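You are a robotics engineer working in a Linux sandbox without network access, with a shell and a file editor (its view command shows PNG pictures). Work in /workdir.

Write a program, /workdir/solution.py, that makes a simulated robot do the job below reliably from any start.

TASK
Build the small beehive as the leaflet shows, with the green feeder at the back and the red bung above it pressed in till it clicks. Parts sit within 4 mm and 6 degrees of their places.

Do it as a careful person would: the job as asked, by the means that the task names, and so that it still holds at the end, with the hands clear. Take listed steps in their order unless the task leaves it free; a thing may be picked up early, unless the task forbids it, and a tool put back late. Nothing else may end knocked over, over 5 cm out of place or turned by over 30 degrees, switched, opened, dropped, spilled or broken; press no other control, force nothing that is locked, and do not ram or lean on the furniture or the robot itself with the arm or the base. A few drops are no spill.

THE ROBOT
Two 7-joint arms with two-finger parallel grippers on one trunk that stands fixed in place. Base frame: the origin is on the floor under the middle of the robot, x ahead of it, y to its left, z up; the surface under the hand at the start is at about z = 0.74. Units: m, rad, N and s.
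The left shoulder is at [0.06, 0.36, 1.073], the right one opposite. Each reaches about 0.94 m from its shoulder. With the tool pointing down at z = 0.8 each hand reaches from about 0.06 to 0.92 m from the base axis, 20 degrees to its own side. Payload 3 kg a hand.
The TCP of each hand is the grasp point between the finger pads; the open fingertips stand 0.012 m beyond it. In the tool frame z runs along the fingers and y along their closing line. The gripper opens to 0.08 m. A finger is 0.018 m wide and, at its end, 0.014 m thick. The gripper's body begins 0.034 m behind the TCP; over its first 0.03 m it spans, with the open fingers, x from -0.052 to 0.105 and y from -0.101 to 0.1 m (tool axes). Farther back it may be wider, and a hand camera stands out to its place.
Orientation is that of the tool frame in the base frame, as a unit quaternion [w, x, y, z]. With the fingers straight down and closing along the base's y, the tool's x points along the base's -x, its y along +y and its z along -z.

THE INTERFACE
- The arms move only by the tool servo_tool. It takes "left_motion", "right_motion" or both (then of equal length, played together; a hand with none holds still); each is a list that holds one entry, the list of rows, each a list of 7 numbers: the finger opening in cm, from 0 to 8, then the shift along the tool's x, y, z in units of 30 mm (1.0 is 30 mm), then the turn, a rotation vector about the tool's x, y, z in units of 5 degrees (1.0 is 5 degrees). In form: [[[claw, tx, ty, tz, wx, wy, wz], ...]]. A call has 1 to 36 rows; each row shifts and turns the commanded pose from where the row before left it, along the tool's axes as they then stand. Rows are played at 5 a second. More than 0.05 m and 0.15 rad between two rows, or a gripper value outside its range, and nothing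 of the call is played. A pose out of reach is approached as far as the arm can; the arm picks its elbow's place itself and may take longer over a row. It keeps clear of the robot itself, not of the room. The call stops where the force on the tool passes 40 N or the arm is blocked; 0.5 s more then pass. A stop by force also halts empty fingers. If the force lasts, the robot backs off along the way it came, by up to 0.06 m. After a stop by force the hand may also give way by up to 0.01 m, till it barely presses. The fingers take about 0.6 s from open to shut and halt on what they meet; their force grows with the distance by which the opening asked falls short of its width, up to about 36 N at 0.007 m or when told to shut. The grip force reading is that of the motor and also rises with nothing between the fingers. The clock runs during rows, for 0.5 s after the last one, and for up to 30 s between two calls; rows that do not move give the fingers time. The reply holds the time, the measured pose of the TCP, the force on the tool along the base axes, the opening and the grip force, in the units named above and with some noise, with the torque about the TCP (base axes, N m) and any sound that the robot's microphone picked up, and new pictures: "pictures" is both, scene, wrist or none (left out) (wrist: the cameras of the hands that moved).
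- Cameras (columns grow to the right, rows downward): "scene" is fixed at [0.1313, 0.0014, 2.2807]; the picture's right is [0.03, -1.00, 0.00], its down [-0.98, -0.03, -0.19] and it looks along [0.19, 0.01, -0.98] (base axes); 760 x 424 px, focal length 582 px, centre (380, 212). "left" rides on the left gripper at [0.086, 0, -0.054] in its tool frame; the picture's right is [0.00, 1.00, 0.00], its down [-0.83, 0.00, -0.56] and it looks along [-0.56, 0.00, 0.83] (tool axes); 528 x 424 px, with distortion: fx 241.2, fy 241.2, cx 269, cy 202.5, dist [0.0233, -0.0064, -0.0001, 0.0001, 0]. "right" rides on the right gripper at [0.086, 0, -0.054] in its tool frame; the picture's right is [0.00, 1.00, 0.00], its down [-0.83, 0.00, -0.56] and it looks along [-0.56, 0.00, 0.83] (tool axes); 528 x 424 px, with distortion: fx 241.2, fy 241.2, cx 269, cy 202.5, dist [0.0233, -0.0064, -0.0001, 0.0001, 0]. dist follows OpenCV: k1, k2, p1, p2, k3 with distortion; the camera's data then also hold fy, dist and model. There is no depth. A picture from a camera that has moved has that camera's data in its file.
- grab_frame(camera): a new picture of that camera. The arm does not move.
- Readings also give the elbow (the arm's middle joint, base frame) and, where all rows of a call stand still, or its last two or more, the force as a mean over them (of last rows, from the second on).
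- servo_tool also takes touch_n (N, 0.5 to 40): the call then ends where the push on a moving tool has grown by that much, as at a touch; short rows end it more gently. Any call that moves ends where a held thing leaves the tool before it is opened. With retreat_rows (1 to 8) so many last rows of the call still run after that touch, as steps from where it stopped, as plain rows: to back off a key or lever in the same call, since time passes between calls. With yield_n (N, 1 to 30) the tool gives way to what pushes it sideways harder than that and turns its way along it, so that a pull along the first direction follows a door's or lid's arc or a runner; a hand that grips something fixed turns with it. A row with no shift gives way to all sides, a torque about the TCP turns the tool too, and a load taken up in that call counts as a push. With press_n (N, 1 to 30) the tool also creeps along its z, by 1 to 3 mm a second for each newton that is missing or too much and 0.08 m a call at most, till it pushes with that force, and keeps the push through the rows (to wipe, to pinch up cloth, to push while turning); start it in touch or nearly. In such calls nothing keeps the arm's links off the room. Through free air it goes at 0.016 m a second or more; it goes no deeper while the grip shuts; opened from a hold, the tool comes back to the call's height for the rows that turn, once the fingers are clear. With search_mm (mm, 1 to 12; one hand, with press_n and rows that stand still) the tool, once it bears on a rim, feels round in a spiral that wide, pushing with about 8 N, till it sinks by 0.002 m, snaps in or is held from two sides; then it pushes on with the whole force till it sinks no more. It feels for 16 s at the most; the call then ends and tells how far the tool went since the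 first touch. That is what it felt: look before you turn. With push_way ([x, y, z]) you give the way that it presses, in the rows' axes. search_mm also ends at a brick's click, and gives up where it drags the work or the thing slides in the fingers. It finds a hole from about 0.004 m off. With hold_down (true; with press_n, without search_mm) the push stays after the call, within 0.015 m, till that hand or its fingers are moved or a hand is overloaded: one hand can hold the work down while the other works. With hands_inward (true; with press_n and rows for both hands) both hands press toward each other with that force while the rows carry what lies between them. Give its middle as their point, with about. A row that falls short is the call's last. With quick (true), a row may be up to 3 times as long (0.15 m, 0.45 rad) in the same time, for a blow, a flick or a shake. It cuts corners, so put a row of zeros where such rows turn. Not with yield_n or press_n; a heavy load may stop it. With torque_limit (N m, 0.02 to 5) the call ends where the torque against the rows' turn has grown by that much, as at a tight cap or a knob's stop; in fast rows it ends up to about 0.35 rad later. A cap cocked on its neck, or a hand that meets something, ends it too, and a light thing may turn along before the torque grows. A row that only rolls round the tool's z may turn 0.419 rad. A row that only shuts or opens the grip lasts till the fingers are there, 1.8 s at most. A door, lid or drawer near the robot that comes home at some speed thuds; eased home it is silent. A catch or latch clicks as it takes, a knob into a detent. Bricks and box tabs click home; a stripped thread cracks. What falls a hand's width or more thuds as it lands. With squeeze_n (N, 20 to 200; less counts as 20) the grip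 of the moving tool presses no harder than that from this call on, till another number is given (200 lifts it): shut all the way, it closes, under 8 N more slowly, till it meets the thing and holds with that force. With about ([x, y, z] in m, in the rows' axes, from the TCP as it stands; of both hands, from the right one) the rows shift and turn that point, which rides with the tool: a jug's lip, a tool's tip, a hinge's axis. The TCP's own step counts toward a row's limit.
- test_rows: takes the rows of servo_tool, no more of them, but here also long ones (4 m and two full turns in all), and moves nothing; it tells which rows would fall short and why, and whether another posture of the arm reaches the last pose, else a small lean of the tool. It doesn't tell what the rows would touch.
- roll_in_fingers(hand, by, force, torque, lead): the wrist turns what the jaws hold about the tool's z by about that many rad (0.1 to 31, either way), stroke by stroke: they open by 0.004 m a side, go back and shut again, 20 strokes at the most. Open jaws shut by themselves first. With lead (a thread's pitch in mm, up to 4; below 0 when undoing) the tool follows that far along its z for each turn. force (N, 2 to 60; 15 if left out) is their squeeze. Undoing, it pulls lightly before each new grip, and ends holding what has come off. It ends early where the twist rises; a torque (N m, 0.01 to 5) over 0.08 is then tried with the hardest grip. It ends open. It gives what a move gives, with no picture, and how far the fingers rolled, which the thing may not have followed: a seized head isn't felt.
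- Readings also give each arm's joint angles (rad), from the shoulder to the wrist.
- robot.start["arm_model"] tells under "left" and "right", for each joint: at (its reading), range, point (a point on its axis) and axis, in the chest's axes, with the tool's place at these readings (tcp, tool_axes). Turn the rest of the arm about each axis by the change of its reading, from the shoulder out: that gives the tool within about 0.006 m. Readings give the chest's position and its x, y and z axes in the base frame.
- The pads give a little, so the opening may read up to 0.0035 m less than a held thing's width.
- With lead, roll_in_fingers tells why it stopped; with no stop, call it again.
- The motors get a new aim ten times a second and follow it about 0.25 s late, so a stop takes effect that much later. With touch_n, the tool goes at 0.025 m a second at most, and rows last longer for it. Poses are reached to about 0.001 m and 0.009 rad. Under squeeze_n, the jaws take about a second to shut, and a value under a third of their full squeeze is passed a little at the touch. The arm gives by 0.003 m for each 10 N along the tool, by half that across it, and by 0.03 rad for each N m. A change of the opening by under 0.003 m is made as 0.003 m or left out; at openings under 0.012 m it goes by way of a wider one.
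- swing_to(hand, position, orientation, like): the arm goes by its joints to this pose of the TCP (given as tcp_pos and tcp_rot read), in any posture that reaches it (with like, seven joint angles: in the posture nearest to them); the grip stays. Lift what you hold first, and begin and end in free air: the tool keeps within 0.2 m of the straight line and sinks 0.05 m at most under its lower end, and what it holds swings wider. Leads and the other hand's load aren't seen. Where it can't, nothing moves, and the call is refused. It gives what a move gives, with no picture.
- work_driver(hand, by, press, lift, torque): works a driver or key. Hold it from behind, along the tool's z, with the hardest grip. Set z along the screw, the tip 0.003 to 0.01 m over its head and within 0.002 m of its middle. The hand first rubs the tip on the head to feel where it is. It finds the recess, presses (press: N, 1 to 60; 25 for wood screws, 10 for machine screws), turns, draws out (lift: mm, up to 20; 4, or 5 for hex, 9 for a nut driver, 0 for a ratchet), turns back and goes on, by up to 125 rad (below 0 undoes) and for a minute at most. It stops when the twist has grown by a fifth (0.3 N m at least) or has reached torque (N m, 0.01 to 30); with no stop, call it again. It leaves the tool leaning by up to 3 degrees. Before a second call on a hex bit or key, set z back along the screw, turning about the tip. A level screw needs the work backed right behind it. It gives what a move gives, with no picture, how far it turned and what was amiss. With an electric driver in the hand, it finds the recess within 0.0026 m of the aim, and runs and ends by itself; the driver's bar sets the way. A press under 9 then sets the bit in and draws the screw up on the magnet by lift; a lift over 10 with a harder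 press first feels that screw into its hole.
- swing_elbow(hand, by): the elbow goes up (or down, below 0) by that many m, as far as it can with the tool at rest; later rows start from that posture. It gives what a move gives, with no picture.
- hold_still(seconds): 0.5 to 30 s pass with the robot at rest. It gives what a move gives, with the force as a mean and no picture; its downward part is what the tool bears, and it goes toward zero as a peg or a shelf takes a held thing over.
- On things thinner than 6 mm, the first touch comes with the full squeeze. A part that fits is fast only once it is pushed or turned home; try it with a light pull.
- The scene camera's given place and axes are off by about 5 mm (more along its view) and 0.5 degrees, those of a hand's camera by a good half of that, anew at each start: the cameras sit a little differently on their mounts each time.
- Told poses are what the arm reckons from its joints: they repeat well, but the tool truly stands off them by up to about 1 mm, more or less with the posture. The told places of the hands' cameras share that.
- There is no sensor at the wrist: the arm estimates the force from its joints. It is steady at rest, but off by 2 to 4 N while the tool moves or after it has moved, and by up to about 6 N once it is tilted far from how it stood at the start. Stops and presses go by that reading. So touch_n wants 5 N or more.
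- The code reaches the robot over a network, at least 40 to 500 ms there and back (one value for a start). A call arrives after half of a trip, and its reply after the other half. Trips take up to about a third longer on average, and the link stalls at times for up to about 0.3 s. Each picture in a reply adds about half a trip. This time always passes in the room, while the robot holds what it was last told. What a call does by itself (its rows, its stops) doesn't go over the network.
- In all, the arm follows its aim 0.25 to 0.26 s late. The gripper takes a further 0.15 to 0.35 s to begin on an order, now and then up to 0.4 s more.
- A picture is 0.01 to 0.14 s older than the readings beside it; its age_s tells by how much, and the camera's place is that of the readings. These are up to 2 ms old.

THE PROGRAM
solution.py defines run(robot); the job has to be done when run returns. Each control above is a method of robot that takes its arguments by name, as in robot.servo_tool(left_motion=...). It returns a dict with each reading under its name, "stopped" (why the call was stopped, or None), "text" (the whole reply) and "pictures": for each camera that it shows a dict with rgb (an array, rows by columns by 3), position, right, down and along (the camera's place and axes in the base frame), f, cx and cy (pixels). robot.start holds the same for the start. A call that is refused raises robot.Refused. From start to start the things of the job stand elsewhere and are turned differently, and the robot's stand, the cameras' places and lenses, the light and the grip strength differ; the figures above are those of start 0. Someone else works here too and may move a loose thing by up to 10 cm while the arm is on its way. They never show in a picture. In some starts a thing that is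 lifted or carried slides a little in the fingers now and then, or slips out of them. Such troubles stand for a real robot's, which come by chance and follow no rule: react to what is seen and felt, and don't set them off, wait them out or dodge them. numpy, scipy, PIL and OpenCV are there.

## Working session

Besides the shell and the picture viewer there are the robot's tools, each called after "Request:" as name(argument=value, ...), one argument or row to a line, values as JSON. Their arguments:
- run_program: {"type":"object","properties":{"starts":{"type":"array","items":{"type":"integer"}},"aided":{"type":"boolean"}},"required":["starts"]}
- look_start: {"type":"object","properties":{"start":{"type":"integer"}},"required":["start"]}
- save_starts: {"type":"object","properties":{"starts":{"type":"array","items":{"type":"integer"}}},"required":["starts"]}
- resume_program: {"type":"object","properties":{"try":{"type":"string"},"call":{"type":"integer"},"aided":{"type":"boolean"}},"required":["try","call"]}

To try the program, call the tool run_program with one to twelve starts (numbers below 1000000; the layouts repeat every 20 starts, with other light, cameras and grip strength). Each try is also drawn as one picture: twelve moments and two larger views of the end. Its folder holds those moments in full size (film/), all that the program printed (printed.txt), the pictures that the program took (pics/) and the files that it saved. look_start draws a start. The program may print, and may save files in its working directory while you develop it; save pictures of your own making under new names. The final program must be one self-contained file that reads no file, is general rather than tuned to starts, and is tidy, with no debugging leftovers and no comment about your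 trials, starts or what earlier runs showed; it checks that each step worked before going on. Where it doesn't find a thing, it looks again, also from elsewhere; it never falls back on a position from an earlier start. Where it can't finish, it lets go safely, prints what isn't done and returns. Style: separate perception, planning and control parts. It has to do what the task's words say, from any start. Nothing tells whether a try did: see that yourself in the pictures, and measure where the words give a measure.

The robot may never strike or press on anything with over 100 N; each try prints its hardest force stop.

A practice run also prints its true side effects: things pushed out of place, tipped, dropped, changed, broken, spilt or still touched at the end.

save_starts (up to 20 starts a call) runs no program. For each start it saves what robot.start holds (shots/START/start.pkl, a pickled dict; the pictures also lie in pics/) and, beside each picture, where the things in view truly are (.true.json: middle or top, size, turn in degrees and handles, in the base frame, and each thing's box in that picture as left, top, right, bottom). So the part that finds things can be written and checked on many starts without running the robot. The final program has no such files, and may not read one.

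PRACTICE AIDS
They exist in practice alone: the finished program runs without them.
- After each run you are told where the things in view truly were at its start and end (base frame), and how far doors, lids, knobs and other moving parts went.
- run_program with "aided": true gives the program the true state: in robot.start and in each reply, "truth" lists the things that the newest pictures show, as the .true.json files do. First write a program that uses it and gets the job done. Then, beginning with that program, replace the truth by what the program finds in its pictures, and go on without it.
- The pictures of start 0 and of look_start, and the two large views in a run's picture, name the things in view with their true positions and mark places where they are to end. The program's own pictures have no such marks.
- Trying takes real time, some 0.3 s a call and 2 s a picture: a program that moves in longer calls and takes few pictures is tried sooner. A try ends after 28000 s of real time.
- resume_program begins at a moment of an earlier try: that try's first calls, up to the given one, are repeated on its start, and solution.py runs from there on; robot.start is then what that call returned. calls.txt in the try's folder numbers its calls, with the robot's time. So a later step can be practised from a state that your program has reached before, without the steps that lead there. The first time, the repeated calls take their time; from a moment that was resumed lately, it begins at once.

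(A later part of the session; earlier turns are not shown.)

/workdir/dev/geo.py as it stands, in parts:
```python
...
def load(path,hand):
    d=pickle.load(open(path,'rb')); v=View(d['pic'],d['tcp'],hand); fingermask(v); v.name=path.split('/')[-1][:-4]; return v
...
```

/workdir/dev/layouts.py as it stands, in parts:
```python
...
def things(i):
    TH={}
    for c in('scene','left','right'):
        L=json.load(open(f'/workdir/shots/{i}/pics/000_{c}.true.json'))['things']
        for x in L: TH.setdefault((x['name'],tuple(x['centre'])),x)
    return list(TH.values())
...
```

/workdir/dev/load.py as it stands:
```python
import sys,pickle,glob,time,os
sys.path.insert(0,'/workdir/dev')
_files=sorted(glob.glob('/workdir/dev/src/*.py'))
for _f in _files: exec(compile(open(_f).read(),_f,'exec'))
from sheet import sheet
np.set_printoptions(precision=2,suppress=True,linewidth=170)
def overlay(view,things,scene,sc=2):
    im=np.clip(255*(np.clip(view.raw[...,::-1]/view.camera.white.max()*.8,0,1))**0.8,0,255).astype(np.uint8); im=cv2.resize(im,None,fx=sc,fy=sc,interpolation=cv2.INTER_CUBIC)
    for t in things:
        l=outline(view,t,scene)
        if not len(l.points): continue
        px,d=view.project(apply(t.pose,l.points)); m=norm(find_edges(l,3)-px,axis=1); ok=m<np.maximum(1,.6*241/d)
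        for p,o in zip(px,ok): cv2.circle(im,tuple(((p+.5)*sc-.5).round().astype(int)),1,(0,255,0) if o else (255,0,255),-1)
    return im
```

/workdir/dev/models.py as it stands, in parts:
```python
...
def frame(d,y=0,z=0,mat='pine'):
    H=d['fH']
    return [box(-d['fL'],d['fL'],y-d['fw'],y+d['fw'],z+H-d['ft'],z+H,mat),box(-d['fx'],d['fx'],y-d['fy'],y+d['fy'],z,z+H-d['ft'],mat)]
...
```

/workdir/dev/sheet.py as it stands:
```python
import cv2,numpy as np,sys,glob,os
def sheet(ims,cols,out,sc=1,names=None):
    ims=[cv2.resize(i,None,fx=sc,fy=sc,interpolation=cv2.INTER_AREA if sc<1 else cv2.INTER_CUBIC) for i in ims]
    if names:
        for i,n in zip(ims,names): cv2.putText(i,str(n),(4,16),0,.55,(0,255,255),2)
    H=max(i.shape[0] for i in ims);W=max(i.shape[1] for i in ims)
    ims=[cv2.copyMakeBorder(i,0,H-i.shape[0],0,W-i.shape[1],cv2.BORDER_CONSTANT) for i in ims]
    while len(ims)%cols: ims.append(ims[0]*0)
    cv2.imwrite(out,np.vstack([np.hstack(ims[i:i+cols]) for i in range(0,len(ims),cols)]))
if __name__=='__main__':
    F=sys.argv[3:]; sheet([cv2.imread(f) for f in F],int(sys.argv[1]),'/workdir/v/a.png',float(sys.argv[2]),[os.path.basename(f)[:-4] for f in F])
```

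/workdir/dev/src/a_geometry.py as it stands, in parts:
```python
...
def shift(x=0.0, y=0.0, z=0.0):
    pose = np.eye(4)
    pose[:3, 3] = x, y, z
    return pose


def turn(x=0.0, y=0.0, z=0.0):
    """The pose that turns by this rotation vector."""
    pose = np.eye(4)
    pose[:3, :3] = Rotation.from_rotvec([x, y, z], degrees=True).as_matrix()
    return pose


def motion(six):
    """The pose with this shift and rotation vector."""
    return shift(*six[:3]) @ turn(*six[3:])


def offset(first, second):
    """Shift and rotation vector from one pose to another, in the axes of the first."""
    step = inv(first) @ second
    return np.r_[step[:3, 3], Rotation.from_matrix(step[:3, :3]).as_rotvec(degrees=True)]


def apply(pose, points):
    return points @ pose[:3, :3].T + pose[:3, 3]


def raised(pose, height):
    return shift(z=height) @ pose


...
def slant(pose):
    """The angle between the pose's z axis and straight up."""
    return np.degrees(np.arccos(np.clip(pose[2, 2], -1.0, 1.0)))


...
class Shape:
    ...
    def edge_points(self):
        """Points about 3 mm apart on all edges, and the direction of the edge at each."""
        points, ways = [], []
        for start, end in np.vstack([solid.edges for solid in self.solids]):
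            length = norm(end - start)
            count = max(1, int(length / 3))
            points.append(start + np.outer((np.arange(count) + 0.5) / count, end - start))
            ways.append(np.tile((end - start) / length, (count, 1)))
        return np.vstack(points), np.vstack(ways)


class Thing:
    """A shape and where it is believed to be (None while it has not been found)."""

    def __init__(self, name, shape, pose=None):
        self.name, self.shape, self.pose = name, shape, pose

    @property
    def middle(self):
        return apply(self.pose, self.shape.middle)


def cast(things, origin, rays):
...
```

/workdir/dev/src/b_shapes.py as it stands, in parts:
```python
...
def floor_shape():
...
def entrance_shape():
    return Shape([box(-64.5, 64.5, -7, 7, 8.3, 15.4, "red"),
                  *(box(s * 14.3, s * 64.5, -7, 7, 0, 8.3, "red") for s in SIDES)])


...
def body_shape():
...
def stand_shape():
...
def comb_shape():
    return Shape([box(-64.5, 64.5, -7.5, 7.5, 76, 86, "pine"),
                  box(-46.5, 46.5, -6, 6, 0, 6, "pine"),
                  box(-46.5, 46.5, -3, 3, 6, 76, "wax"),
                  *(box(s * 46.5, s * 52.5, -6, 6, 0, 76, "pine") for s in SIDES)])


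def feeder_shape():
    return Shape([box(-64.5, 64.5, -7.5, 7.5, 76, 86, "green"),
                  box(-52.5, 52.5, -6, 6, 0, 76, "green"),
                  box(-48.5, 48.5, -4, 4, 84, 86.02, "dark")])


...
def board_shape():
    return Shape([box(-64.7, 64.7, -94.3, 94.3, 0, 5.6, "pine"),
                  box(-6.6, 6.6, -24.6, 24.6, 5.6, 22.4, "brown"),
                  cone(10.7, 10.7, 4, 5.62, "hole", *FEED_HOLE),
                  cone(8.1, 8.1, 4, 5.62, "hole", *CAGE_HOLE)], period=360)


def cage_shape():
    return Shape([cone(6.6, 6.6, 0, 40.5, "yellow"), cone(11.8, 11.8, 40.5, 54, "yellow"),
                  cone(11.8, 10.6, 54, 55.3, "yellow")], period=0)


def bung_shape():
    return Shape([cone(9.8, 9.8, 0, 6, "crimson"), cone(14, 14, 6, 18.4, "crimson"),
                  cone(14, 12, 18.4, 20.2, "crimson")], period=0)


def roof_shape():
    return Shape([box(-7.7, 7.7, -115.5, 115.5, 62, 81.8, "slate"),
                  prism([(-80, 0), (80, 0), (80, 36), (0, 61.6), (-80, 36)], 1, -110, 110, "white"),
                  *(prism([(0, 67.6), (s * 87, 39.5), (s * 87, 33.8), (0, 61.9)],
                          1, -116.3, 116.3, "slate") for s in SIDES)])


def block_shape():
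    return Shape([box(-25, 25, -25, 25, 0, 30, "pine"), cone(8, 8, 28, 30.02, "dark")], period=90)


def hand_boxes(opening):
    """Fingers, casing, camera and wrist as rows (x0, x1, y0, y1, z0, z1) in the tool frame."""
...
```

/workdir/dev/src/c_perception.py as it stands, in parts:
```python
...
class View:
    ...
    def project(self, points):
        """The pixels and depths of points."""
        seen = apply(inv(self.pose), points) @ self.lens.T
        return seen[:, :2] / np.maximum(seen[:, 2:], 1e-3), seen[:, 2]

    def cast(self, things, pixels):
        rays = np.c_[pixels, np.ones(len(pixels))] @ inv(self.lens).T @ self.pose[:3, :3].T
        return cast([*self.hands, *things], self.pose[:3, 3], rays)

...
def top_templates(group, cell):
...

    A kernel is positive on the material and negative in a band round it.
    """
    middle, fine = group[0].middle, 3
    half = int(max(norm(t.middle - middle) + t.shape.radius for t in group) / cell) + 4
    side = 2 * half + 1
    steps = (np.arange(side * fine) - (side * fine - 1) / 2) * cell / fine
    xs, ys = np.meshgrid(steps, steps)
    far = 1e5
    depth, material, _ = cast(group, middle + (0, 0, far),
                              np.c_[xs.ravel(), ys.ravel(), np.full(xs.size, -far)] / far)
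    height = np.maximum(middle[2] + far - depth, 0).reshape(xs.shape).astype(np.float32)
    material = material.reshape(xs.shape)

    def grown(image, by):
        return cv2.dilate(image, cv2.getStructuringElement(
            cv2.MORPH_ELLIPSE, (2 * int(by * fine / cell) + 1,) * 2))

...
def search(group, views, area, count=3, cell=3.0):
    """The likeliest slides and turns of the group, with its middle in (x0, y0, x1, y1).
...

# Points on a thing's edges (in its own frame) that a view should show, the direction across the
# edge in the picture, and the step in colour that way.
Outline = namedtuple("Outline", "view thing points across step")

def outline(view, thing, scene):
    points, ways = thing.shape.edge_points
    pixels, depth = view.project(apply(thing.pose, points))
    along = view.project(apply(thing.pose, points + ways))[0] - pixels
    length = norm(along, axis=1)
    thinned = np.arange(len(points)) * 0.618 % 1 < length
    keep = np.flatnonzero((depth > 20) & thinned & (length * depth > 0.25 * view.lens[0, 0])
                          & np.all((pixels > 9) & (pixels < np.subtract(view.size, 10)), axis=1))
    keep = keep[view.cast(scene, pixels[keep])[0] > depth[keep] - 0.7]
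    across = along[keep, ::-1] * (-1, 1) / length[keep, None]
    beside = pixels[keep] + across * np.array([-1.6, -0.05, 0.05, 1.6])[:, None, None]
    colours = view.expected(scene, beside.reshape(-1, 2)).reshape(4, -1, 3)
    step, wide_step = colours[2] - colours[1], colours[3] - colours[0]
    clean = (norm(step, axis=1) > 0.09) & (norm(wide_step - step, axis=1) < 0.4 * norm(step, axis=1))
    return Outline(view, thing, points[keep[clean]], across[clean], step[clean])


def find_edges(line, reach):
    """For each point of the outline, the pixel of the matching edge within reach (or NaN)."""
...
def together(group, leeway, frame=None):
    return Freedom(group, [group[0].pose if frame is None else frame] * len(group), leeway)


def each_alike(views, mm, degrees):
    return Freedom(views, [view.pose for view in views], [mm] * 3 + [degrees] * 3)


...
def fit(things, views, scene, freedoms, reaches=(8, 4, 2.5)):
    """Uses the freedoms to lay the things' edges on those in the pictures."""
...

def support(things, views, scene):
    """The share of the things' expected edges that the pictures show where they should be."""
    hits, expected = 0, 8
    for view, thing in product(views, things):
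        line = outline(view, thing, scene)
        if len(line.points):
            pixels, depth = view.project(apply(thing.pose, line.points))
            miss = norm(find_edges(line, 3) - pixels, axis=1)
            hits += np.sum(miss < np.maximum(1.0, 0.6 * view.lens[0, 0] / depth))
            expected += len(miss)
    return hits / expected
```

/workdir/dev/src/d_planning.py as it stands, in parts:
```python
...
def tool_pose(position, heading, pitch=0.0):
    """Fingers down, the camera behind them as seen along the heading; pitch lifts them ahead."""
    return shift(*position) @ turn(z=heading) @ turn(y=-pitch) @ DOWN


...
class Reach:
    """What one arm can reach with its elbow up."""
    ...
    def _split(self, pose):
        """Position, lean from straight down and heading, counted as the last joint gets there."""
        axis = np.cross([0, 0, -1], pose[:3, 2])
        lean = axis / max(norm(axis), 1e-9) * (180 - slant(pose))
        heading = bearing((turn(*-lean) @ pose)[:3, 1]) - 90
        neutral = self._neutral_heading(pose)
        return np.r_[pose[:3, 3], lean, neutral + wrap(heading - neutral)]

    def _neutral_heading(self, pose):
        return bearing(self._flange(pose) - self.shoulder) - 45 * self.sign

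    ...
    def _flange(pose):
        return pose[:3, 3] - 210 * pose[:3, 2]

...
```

```bash
cd /workdir/dev; python - <<'E'
p='src/a_geometry.py'; s=open(p).read()
s=s.replace('''        return np.vstack(points), np.vstack(ways)

''','''        return np.vstack(points), np.vstack(ways)

    @cached_property
    def cloud(self):
        """Points on the edges and on the upper faces, for keeping the hand clear of them."""
        xs, ys = np.meshgrid(*(np.arange(self.low[i] + 2, self.high[i], 6) for i in (0, 1)))
        heights, _ = from_above([Thing("", self, np.eye(4))], xs.ravel(), ys.ravel())
        tops = np.c_[xs.ravel(), ys.ravel(), heights][np.isfinite(heights)]
        return np.vstack([self.edge_points[0], tops])

    def symmetries(self):
        return [turn(z=angle) for angle in range(0, 360, self.period or 15)]

''')
s=s.replace('''    """A shape and where it is believed to be (None while it has not been found)."""

    def __init__(self, name, shape, pose=None):
        self.name, self.shape, self.pose = name, shape, pose

    @property
    def middle(self):
        return apply(self.pose, self.shape.middle)
''','''    """A shape, where it is believed to be, and the thing that it sits in (if any)."""

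    def __init__(self, name, shape, pose=None, carrier=None):
        self.name, self.shape, self.pose, self.carrier = name, shape, pose, carrier

    @property
    def middle(self):
        return apply(self.pose, self.shape.middle)

    @property
    def heights(self):
        return apply(self.pose, self.shape.corners)[:, 2]
''')
s+='''

def from_above(things, xs, ys):
    """Height (-inf where there is nothing) and material of the things at these places."""
    far = 1e6
    rays = np.c_[xs - xs.mean(), ys - ys.mean(), np.full(len(xs), -far)] / far
    depth, material, _ = cast(things, np.array([xs.mean(), ys.mean(), far]), rays)
    return far - depth, material


def distance_to_segment(point, start, end):
    """As seen from above."""
    way, to_point = (end - start)[:2], (point - start)[:2]
    return norm(to_point - way * np.clip(to_point @ way / max(way @ way, 1e-9), 0, 1))
'''
open(p,'w').write(s)

p='src/c_perception.py'; s=open(p).read()
a=s.index('    far = 1e5\n'); b=s.index('    def grown')
s=s[:a]+'''    height, material = from_above(group, xs.ravel() + middle[0], ys.ravel() + middle[1])
    height = np.maximum(height, 0).reshape(xs.shape).astype(np.float32)
    material = material.reshape(xs.shape)

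'''+s[b:]
s=s.replace('''# Points on a thing's edges (in its own frame) that a view should show, the direction across the
# edge in the picture, and the step in colour that way.
Outline = namedtuple("Outline", "view thing points across step")''','''# Points on a thing's edges (in its own frame) that a view should show, the axis that each edge
# runs along, the direction across it in the picture, and the step in colour that way.
Outline = namedtuple("Outline", "view thing points axis across step")''')
s=s.replace('''    return Outline(view, thing, points[keep[clean]], across[clean], step[clean])''','''    keep = keep[clean]
    return Outline(view, thing, points[keep], np.abs(ways[keep]).argmax(axis=1), across[clean],
                   step[clean])''')
a=s.index('def support(')
s=s[:a]+'''def support(things, views, scene):
    """The share of the things' expected edges that the pictures show where they should be.

    Short edges count for more than their length, so that a slide along the long ones shows.
    """
    shown, expected = 0.0, 1.5
    for view, thing in product(views, things):
        line = outline(view, thing, scene)
        if len(line.points):
            pixels, depth = view.project(apply(thing.pose, line.points))
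            miss = norm(find_edges(line, 3) - pixels, axis=1)
            weights = np.bincount(line.axis)[line.axis] ** -0.5
            shown += weights[miss < np.maximum(1.0, 0.6 * view.lens[0, 0] / depth)].sum()
            expected += weights.sum()
    return shown / expected


def best_fit(group, guesses, views, scene, freedoms, enough=1.0):
    """Fits the group from each guess (a motion), keeps the best and returns its support.

    `freedoms` makes the freedoms for a fit; a support of `enough` ends the trying.
    """
    movers = [*scene, *views]
    start = best = [mover.pose for mover in movers]
    best_support = -1.0
    for guess in guesses:
        for mover, pose in zip(movers, start):
            mover.pose = guess @ pose if mover in group else pose
        free = freedoms()
        fit([t for t in scene if any(t in f.frames for f in free)], views, scene, free)
        shown = support(group, views, scene)
        if shown > best_support + 0.02:
            best_support, best = shown, [mover.pose for mover in movers]
        if best_support >= enough:
            break
    for mover, pose in zip(movers, best):
        mover.pose = pose
    return best_support


def about(frame, step):
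    """The step, given in the frame's axes, as a motion in the base frame."""
    return frame @ step @ inv(frame)


class World:
    """What is believed about the table and the things on it, and how pictures correct that."""

    AREA = (200.0, -620.0, 1020.0, 760.0)
    FOUND = 0.5

    def __init__(self):
        self.table = 740.0
        self.things = []

    def group(self, thing):
        """Everything that slides with the thing, the one that stands on the table first."""
        root = thing.carrier or thing
        return [root] + [other for other in self.things if other.carrier is root]

    def discover(self, groups, views):
        """Finds the groups anywhere on the table and, with them, how the cameras are mounted.

        Returns the things that the pictures do not bear out.
        """
        for group in groups:
            _, move = search(group, views, self.AREA, count=1)[0]
            for thing in group:
                thing.pose = move @ thing.pose
        self.things = [thing for group in groups for thing in group]
        self.calibrate(views)
        return [group[0] for group in groups
                if not self.locate(group[0], views, None, either_way=True)
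                and not self.locate(group[0], views, 2000, either_way=True)]

    def calibrate(self, views):
        cameras = {view.camera: [v for v in views if v.camera is view.camera] for view in views}
        height = together(self.things, (0.01, 0.01, 1.5, 0.01, 0.01, 0.01), shift(550, 0, 740))
        freedoms = [height, *(each_alike(own, 3, 0.3) for own in cameras.values()),
                    *(each_alike([view], 0.3, 0.03) for view in views),
                    *(self.sliding(thing) for thing in self.things if not thing.carrier)]
        fit(self.things, views, self.things, freedoms)
        self.table += height.used[2]
        for camera, own in cameras.items():
            camera.mount = motion(np.mean([offset(v.told, v.pose) for v in own], axis=0))

    def sliding(self, thing):
        return together(self.group(thing), (20, 20, 0.4, 0.15, 0.15, 10))

    def play(self, thing):
        """The freedoms of the thing's group on the table and of its members in their seats."""
        riders = self.group(thing)[1:]
        return [self.sliding(thing), *(together([t], (0.5, 0.5, 0.2, 0.2, 0.2, 0.3)) for t in riders)]

    def locate(self, thing, views, radius, either_way=False):
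        """Corrects the place of the thing's group, searching that far round; True if it is seen."""
        group = self.group(thing)
        root, before = group[0], [t.pose for t in group]
        guesses = [np.eye(4)]
        if radius:
            area = np.clip(np.add.outer([-radius, radius], root.middle[:2]),
                           self.AREA[:2], self.AREA[2:]).ravel()
            guesses += [move for score, move in search(group, views, area) if score > 0.05]
        if root.shape.period == 360:
            half_turn = about(shift(*root.middle), turn(z=180))
            guesses += [move @ half_turn for move in guesses[0 if either_way else 1:]]
        guesses = self._distinct(root, guesses)
        shown = best_fit(group, guesses, views, self.things, lambda: self.play(thing))
        if shown < self.FOUND:
            for member, pose in zip(group, before):
                member.pose = pose
        return shown >= self.FOUND

    @staticmethod
    def _distinct(root, guesses):
        """The guesses turned, where the shape allows it, as little as possible; no two alike."""
        kept = []
        for guess in guesses:
            same = [guess @ about(root.pose, symmetry) for symmetry in root.shape.symmetries()]
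            guess = max(same, key=lambda move: np.trace(move[:3, :3]))
            steps = [offset(other @ root.pose, guess @ root.pose) for other in kept]
            if all(norm(step[:3]) > 6 or (root.shape.period and norm(step[3:]) > 5) for step in steps):
                kept.append(guess)
        return kept

    def measure_held(self, part, tool, receiver, views):
        """Fits the held part and what it goes into; the first view is the holding hand's own.

        Returns the supports of the two.
        """
        def freedoms():
            return [together([part], (6, 0.3, 6, 1.0, 6, 0.5), tool), *self.play(receiver),
                    *(each_alike([view], 1.2, 0.2) for view in views[1:])]

        slides = [(0, 0, 0), (0, 6, 0), (7, 0, 0), (-7, 0, 0), (0, 0, 9), (0, 0, -9),
                  (14, 3, 0), (-14, 3, 0), (0, 3, 20), (0, 3, -20)]
        guesses = [about(tool, shift(x, 0, z) @ turn(y=angle)) for x, z, angle in slides]
        return (best_fit([part], guesses, views, self.things, freedoms, enough=0.72),
                support(self.group(receiver), views, self.things))

    def measure_seated(self, part, receiver, views):
        """Fits a part that was let go in its seat, where it may have hung up; returns its support."""
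        def freedoms():
            return [together([part], (2, 2, 5, 4, 4, 2), shift(*part.middle)), *self.play(receiver),
                    *(each_alike([view], 1.2, 0.2) for view in views[1:])]

        hang_ups = [(0, 0, 0), (6, 0, 0), (13, 0, 0), (7, 0, 6), (7, 0, -6), (7, 5, 0), (7, -5, 0)]
        guesses = [about(part.pose @ shift(*part.shape.middle), motion((0, 0, z, x, y, 0)))
                   for z, x, y in hang_ups]
        return best_fit([part], guesses, views, self.things, freedoms, enough=0.72)
'''
open(p,'w').write(s)

p='src/d_planning.py'; s=open(p).read()
s+='''
    def strain(self, pose):
        """0 for a comfortable pose, more near the limits of the elbow or last joint, inf beyond."""
        outward = self._flange(pose) - self.shoulder
        across = outward - pose[:3, 2] * (outward @ pose[:3, 2])
        stretch = norm(outward - 88 * across / norm(across))
        twist = abs(self._split(pose)[6] - self._neutral_heading(pose))
        return (squeeze(stretch - 228, 30) + squeeze(704 - stretch, 30) + squeeze(150 - twist, 30)
                + twist / 500)

    def column_strain(self, pose, height):
        """The worst strain on the way straight up from the pose."""
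        return max(self.strain(raised(pose, rise)) for rise in np.linspace(0, height, 4))


def squeeze(room, comfortable):
    """The cost of having less room than is comfortable."""
    return np.inf if room < 0 else 2 * max(0.0, 1 - room / comfortable)


def grips(spots, headings, pitches=(0, 12, -12, 24, -24)):
    """(cost, tool pose in the part's frame) for spots (x, y, height of the fingertips, cost)."""
    def grip(x, y, tips, heading, pitch):
        angle = np.radians(pitch)
        return tool_pose((x, y, tips + 12 * np.cos(angle) + 9 * abs(np.sin(angle))), heading, pitch)

    return [(cost + abs(pitch) / 20, grip(x, y, tips, heading, pitch))
            for (x, y, tips, cost), heading, pitch in product(spots, headings, pitches)]


# How a part is handled: its grips, the fingers' opening round it and their reading on it, how far
# above its seat it can first touch the hive, and how far it may slide home once let go.
Handling = namedtuple("Handling", "grips opening width entry fall")

ALONG_X, ALONG_Y, ALL_ROUND = (0, 180), (90, -90), range(0, 360, 15)
ENTRANCE = Handling(grips([(x, 0, 2.5, abs(x) / 30) for x in (0, 14, -14, 26, -26, 38, -38)], ALONG_X,
                          (0, 12, -12, 24, -24, 36, -36)), 26, 13.2, 27, 0)
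BODY = Handling(grips([(s * 64.5, 0, z, (z - 83) / 20) for s in SIDES for z in (83, 90)], ALONG_Y)
                + grips([(0, s * 94, z, (z - 70) / 20) for s in SIDES for z in (83, 90)], ALONG_X),
                34, 13.5, 11, 0)
FRAME = Handling(grips([(0, 0, 73, 0)], ALONG_X), 20, 14, 96, 20)
BOARD = Handling(grips([(0, 0, 7.5, 0)], ALONG_Y), 32, 13.5, 8, 0)
CAGE = Handling(grips([(0, 0, 43, 0)], ALL_ROUND), 40, 22.5, 41, 0)
BUNG = Handling(grips([(0, 0, 8.5, 0)], ALL_ROUND), 42, 26.5, 6, 0)
ROOF = Handling(grips([(0, 0, 69, 0)], ALONG_Y), 34, 15.8, 15, 0)


class Part(Thing):
    """A thing that is to be built in: its seat is given in the frame of the receiver."""

    def __init__(self, name, shape, pose, handling, receiver, seat, carrier=None):
        super().__init__(name, shape, pose, carrier)
        self.handling, self.receiver, self.seat = handling, receiver, seat


def cloud_of(things):
    return np.vstack([apply(thing.pose, thing.shape.cloud) for thing in things])


def clearance(tool, opening, cloud):
    """How far the hand stays from the points; all but the fingers must keep 3 mm more."""
    points = apply(inv(tool), cloud[norm(cloud - tool[:3, 3], axis=1) < 220])[:, None]
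    x0, x1, y0, y1, _, z1 = hand_boxes(opening).T
    x, y, z = points.transpose(2, 0, 1)
    gaps = np.maximum(0, [np.maximum(x0 - x, x - x1), np.maximum(y0 - y, y - y1), z - z1])
    return np.min(norm(gaps, axis=0) - 3 * (z1 < -30), initial=100)


def lowest_point(tool, opening):
    boxes = hand_boxes(opening).reshape(-1, 3, 2)
    return tool[2, 3] + (boxes * tool[2, :3, None]).min(axis=2).sum(axis=1).min()


# A way to put a held part down: which of its symmetric poses, and how far short of home it is let go.
Placing = namedtuple("Placing", "cost symmetry short")
Grasp = namedtuple("Grasp", "cost side number grip")


def plan_placing(reach, part, grip, home, cloud):
    """The best way to bring the part, held by that grip, to the pose `home`; None if there is none."""
    handling, best = part.handling, None
    options = [(reach.column_strain(home @ symmetry @ grip, handling.entry + 40), symmetry)
               for symmetry in part.shape.symmetries()]
    for strain, symmetry in sorted(options, key=lambda option: option[0]):
        if strain >= (best.cost if best else np.inf):
            break
        for short in range(0, handling.fall + 1):
            room = clearance(raised(home @ symmetry @ grip, short), handling.opening, cloud) - 1
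            if room >= 0:
                cost = strain + squeeze(room, 9)
                if not best or cost < best.cost:
                    best = Placing(cost, symmetry, short)
                break
    return best


def plan_grasp(reaches, part, world, shunned=()):
    """The best arm and grip for taking the part and seating it; None if there is none."""
    opening, best = part.handling.opening, None
    own, others = cloud_of([part]), cloud_of([t for t in world.things if t is not part])
    options = [Grasp(cost + 3 * shunned.count((side, number))
                     + reach.column_strain(part.pose @ grip, 130), side, number, grip)
               for side, reach in reaches.items()
               for number, (cost, grip) in enumerate(part.handling.grips)
               if slant(part.pose @ grip) > 130]
    for grasp in sorted(options, key=lambda option: option.cost):
        if grasp.cost >= (best.cost if best else np.inf):
            break
        tool = part.pose @ grasp.grip
        if clearance(tool, opening, own) < 0.5 or lowest_point(tool, opening) < world.table + 1:
            continue
        cost = grasp.cost + squeeze(clearance(tool, opening, others) - 1, 9)
        if cost < (best.cost if best else np.inf):
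            placing = plan_placing(reaches[grasp.side], part, grasp.grip,
                                   part.receiver.pose @ part.seat, others)
            if placing and cost + placing.cost < (best.cost if best else np.inf):
                best = grasp._replace(cost=cost + placing.cost)
    return best


def kit(table):
    """The loose things in groups, not yet in their places, and the parts in the leaflet's order."""
    rest = shift(z=table)
    floor, stand = Thing("floor", floor_shape(), rest), Thing("frame stand", stand_shape(), rest)
    entrance = Part("entrance block", entrance_shape(), rest, ENTRANCE, floor, shift(0, -94, 28))
    body = Part("body", body_shape(), rest, BODY, floor, shift(z=44))
    frames = [Part("comb frame" if source else "feeder", comb_shape() if source else feeder_shape(),
                   rest @ shift(0, source * SLOT_PITCH, 10.2), FRAME, body,
                   shift(0, slot * SLOT_PITCH, 17.3), carrier=stand)
              for source, slot in ((0, 2), (-2, 1), (-1, 0), (1, -1), (2, -2))]
    board = Part("crown board", board_shape(), rest, BOARD, body, shift(z=105.3))
    bung = Part("bung", bung_shape(), rest, BUNG, board, shift(*FEED_HOLE, -0.4))
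    cage = Part("queen cage", cage_shape(), rest, CAGE, board, shift(*CAGE_HOLE, -34.9))
    roof = Part("roof", roof_shape(), rest, ROOF, body, shift(z=99))
    groups = [[floor], [body], [stand, *frames], [roof], [board], [entrance], [cage], [bung],
              [Thing("cage block", block_shape(), rest)]]
    return groups, [entrance, body, *frames, board, bung, cage, roof]
'''
open(p,'w').write(s)
E
cat > t_plan.py <<'E'
from load import *
from layouts import things
MAP={'floor':'hive floor','body':'hive body','roof':'hive roof','bung':'feed bung'}
def setup(i):
    st=pickle.load(open(f'/workdir/shots/{i}/start.pkl','rb')); R={s:Reach(s,st) for s in('left','right')}
    T={x['name']:x for x in things(i)}; groups,parts=kit(740); w=World()
    for g in groups:
        x=T[MAP.get(g[0].name,g[0].name)]; M=shift(*1000*np.array(x['centre'][:2]))@turn(z=x['yaw'])@shift(*-g[0].shape.middle[:2])
        for t in g: t.pose=M@t.pose
        w.things+=g
    return R,w,parts,groups[0][0]
if __name__=='__main__':
  for i in range(20):
    R,w,parts,floor=setup(i); out=[]; t0=time.time()
    for p in parts:
        g=plan_grasp(R,p,w)
        out.append('NONE' if not g else '%s%.1f'%(g.side[0],g.cost)+('p%d'%round(180-slant(g.grip)) if slant(g.grip)<179 else '')+('(%d,%d)'%tuple(g.grip[:2,3]) if norm(g.grip[:2,3])>1 else ''))
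        p.pose=p.receiver.pose@p.seat; p.carrier=floor
    print(i,' '.join(out),'%.1fs'%(time.time()-t0))
E
python t_plan.py
```

```text
0 l1.9 l0.2(-64,0) r4.0 r3.7 l2.0 l3.7 l2.2 r0.3 l1.9 l1.7 l0.3 31.2s
1 l1.7 l0.2(-64,0) l3.9 l3.7 l1.9 l3.7 l2.1 l2.6p12 l1.9 r2.3p12 l0.3 20.6s
2 l1.8 l0.8(0,-94) l3.9 l4.5p12 l3.2p24 l3.7 l2.1 l0.3 l1.9 r2.2p12 l0.1 28.9s
3 NONE l0.2(-64,0) l3.9 r3.7 l1.9 l3.7 l2.1 r0.3 r4.6p24 l1.7 r0.2 12.3s
4 NONE l0.2(-64,0) r3.9 r3.7 r1.9 r3.7 r2.2 l1.1 r3.0p24 l1.7 l0.2 13.5s
5 l1.8 l0.2(64,0) l3.9 l3.7 l1.9 l3.7 l2.1 r0.4 l1.9 r2.2p12 l0.8p12 29.5s
6 l2.2(-14,0) l0.2(-64,0) l3.9 l3.7 l1.9 l3.7 l2.1 r0.3 r2.0 l1.7 r0.2 23.1s
7 l1.8 l0.3(64,0) l3.9 l3.7 l1.9 l3.7 l2.1 r0.3 r2.0 r1.7 r0.2 19.8sTraceback (most recent call last):
  File "/workdir/dev/t_plan.py", line 14, in <module>
    R,w,parts,floor=setup(i); out=[]; t0=time.time()
                    ~~~~~^^^
  File "/workdir/dev/t_plan.py", line 8, in setup
    x=T[MAP.get(g[0].name,g[0].name)]; M=shift(*1000*np.array(x['centre'][:2]))@turn(z=x['yaw'])@shift(*-g[0].shape.middle[:2])
      ~^^^^^^^^^^^^^^^^^^^^^^^^^^^^^^
KeyError: 'queen cage'
```

```bash
cd /workdir/dev; python - <<'E'
p='src/a_geometry.py'; s=open(p).read()
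s=s.replace('pose[:3, :3] = Rotation.from_rotvec([x, y, z], degrees=True).as_matrix()','pose[:3, :3] = cv2.Rodrigues(np.radians([x, y, z]))[0]')
open(p,'w').write(s)
p='src/d_planning.py'; s=open(p).read()
s=s.replace('''    points = apply(inv(tool), cloud[norm(cloud - tool[:3, 3], axis=1) < 220])[:, None]
    x0, x1, y0, y1, _, z1 = hand_boxes(opening).T
    x, y, z = points.transpose(2, 0, 1)
''','''    x0, x1, y0, y1, _, z1 = hand_boxes(opening).T
    x, y, z = (cloud @ tool[:3, :3] - tool[:3, 3] @ tool[:3, :3]).T
    near = (abs(x - 28) < 95) & (abs(y) < 115) & (z < np.where(abs(x) < 20, 23, -20))
    x, y, z = x[near, None], y[near, None], z[near, None]
''').replace('initial=100)','initial=11)')
open(p,'w').write(s)
p='t_plan.py'; s=open(p).read()
s=s.replace("        x=T[MAP","        if g[0].name=='queen cage' and 'queen cage' not in T: T['queen cage']=dict(centre=[.5,-.45],yaw=0)\n        x=T[MAP")
open(p,'w').write(s)
E
python t_plan.py; cat > t_ent.py <<'E'
from t_plan import *
from scipy.spatial import cKDTree
for i in range(20):
    R,w,parts,floor=setup(i); e=parts[0]; own=cloud_of([e]); oth=cloud_of([t for t in w.things if t is not e])
    gap=cKDTree(oth[:,:2]).query(own[:,:2])[0].min(); best=[]
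    for x in(0,14,-14,26,-26,38,-38,48,-48,57,-57):
        for h in(0,180):
            for p in(0,12,-12,24,-24,36,-36,-45):
                t=e.pose@grips([(x,0,2.5,0)],[h],[p])[0][1]
                if clearance(t,26,own)>.5 and lowest_point(t,26)>741 and R['left'].column_strain(t,130)<9: best.append((round(float(clearance(t,26,oth)),1),-abs(p)-abs(x),x,h,p))
    b=max(best); print(i,'gap %.0f'%gap,b[0],b[2:],'n',sum(b[0]>=1 for b in best))
E
python t_ent.py
```

```text
0 l1.9 l0.2(-64,0) r4.0 r3.7 l2.0 l3.7 l2.2 r0.3 l1.9 l1.7 l0.3 3.9s
1 l1.7 l0.2(-64,0) l3.9 l3.7 l1.9 l3.7 l2.1 l2.6p12 l1.9 r2.3p12 l0.3 3.2s
2 l1.8 l0.8(0,-94) l3.9 l4.5p12 l3.2p24 l3.7 l2.1 l0.3 l1.9 r2.2p12 l0.1 4.0s
3 NONE l0.2(-64,0) l3.9 r3.7 l1.9 l3.7 l2.1 r0.3 r4.6p24 l1.7 r0.2 1.8s
4 NONE l0.2(-64,0) r3.9 r3.7 r1.9 r3.7 r2.2 l1.1 r3.0p24 l1.7 l0.2 1.8s
5 l1.8 l0.2(64,0) l3.9 l3.7 l1.9 l3.7 l2.1 r0.4 l1.9 r2.2p12 l0.8p12 4.1s
6 l2.2(-14,0) l0.2(-64,0) l3.9 l3.7 l1.9 l3.7 l2.1 r0.3 r2.0 l1.7 r0.2 2.7s
7 l1.8 l0.3(64,0) l3.9 l3.7 l1.9 l3.7 l2.1 r0.3 r2.0 r1.7 r0.2 2.3s
8 l4.0(-26,0) l0.1(-64,0) r4.5 r3.7 r1.9 l4.4p12 l2.7p12 r1.0p12 l1.9 r1.7 l0.2 3.1s
9 l1.8 l0.3(-64,0) l3.9 l3.7 l1.9 l3.7 l2.1 r0.3 l1.9 l1.7 l0.2 3.3s
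10 l1.7 l0.2(64,0) l3.9 NONE l2.8 l3.7 l2.1 r0.3 l1.9 r2.0 l0.1 3.9s
11 l3.0(-26,0) l0.2(64,0) r3.9 r4.4p12 r3.2p24 l4.4p12 l2.7p12 r0.3 l2.1 l1.7 l0.1 3.1s
12 l1.9 l0.8(0,94) l3.9 NONE NONE l3.7 l2.2 l0.3 l1.9 r2.1p12 r0.8p12 3.5s
13 NONE l0.2(-64,0) l3.9 l3.7 l1.9 l3.6 l2.1 l0.4 l1.9 r3.5p24 l0.1 3.2s
14 l1.8 l0.2(64,0) l3.9 NONE NONE l3.7 l2.1 r0.3 l1.9 l1.7 r0.2 4.7s
15 l4.1(14,0) l0.2(64,0) r4.0 r3.7 r2.0 l3.7 l2.2 l0.3 r2.0 l2.3p12 r0.3 2.2s
16 l2.1 l0.2(64,0) l4.5 NONE l4.4p24 l3.7 l2.1 r0.3 r2.4p12 r1.7 r0.2 2.7s
17 l1.8 l0.2(64,0) l3.9 NONE l3.0 l3.7 l2.1 l0.3 l1.9 r1.7 r0.8p12 3.5s
18 l2.0 l0.2(64,0) l3.9 NONE l1.9 l3.7 l2.1 l0.3 r2.0 r1.7 r0.3 2.6s
19 l4.1(-26,0) l0.2(64,0) l3.9 l3.7 l1.9 l3.7 l2.1 r0.3 r2.0 r2.1p12 r0.2 3.6s
0 gap 76 11.0 (0, 180, 0) n 86
1 gap 115 11.0 (0, 180, 0) n 65
2 gap 79 11.0 (0, 180, 0) n 78
3 gap 66 9.1 (-57, 180, -45) n 6
4 gap 26 11.0 (57, 0, -36) n 12
5 gap 118 11.0 (0, 180, 0) n 125
6 gap 63 11.0 (0, 180, -12) n 31
7 gap 46 11.0 (0, 0, 0) n 90
8 gap 56 11.0 (-57, 180, -24) n 48
9 gap 98 11.0 (0, 180, 0) n 93
10 gap 73 11.0 (-14, 0, 12) n 32
11 gap 39 8.3 (-26, 180, 0) n 2
12 gap 67 11.0 (0, 180, 0) n 92
13 gap 31 11.0 (-57, 0, 12) n 6
14 gap 68 11.0 (0, 180, 0) n 52
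15 gap 49 1.9 (14, 180, 0) n 2
16 gap 117 11.0 (0, 180, 0) n 108
17 gap 103 11.0 (0, 180, 0) n 95
18 gap 67 11.0 (0, 180, 0) n 62
19 gap 31 11.0 (-38, 0, 0) n 15
```

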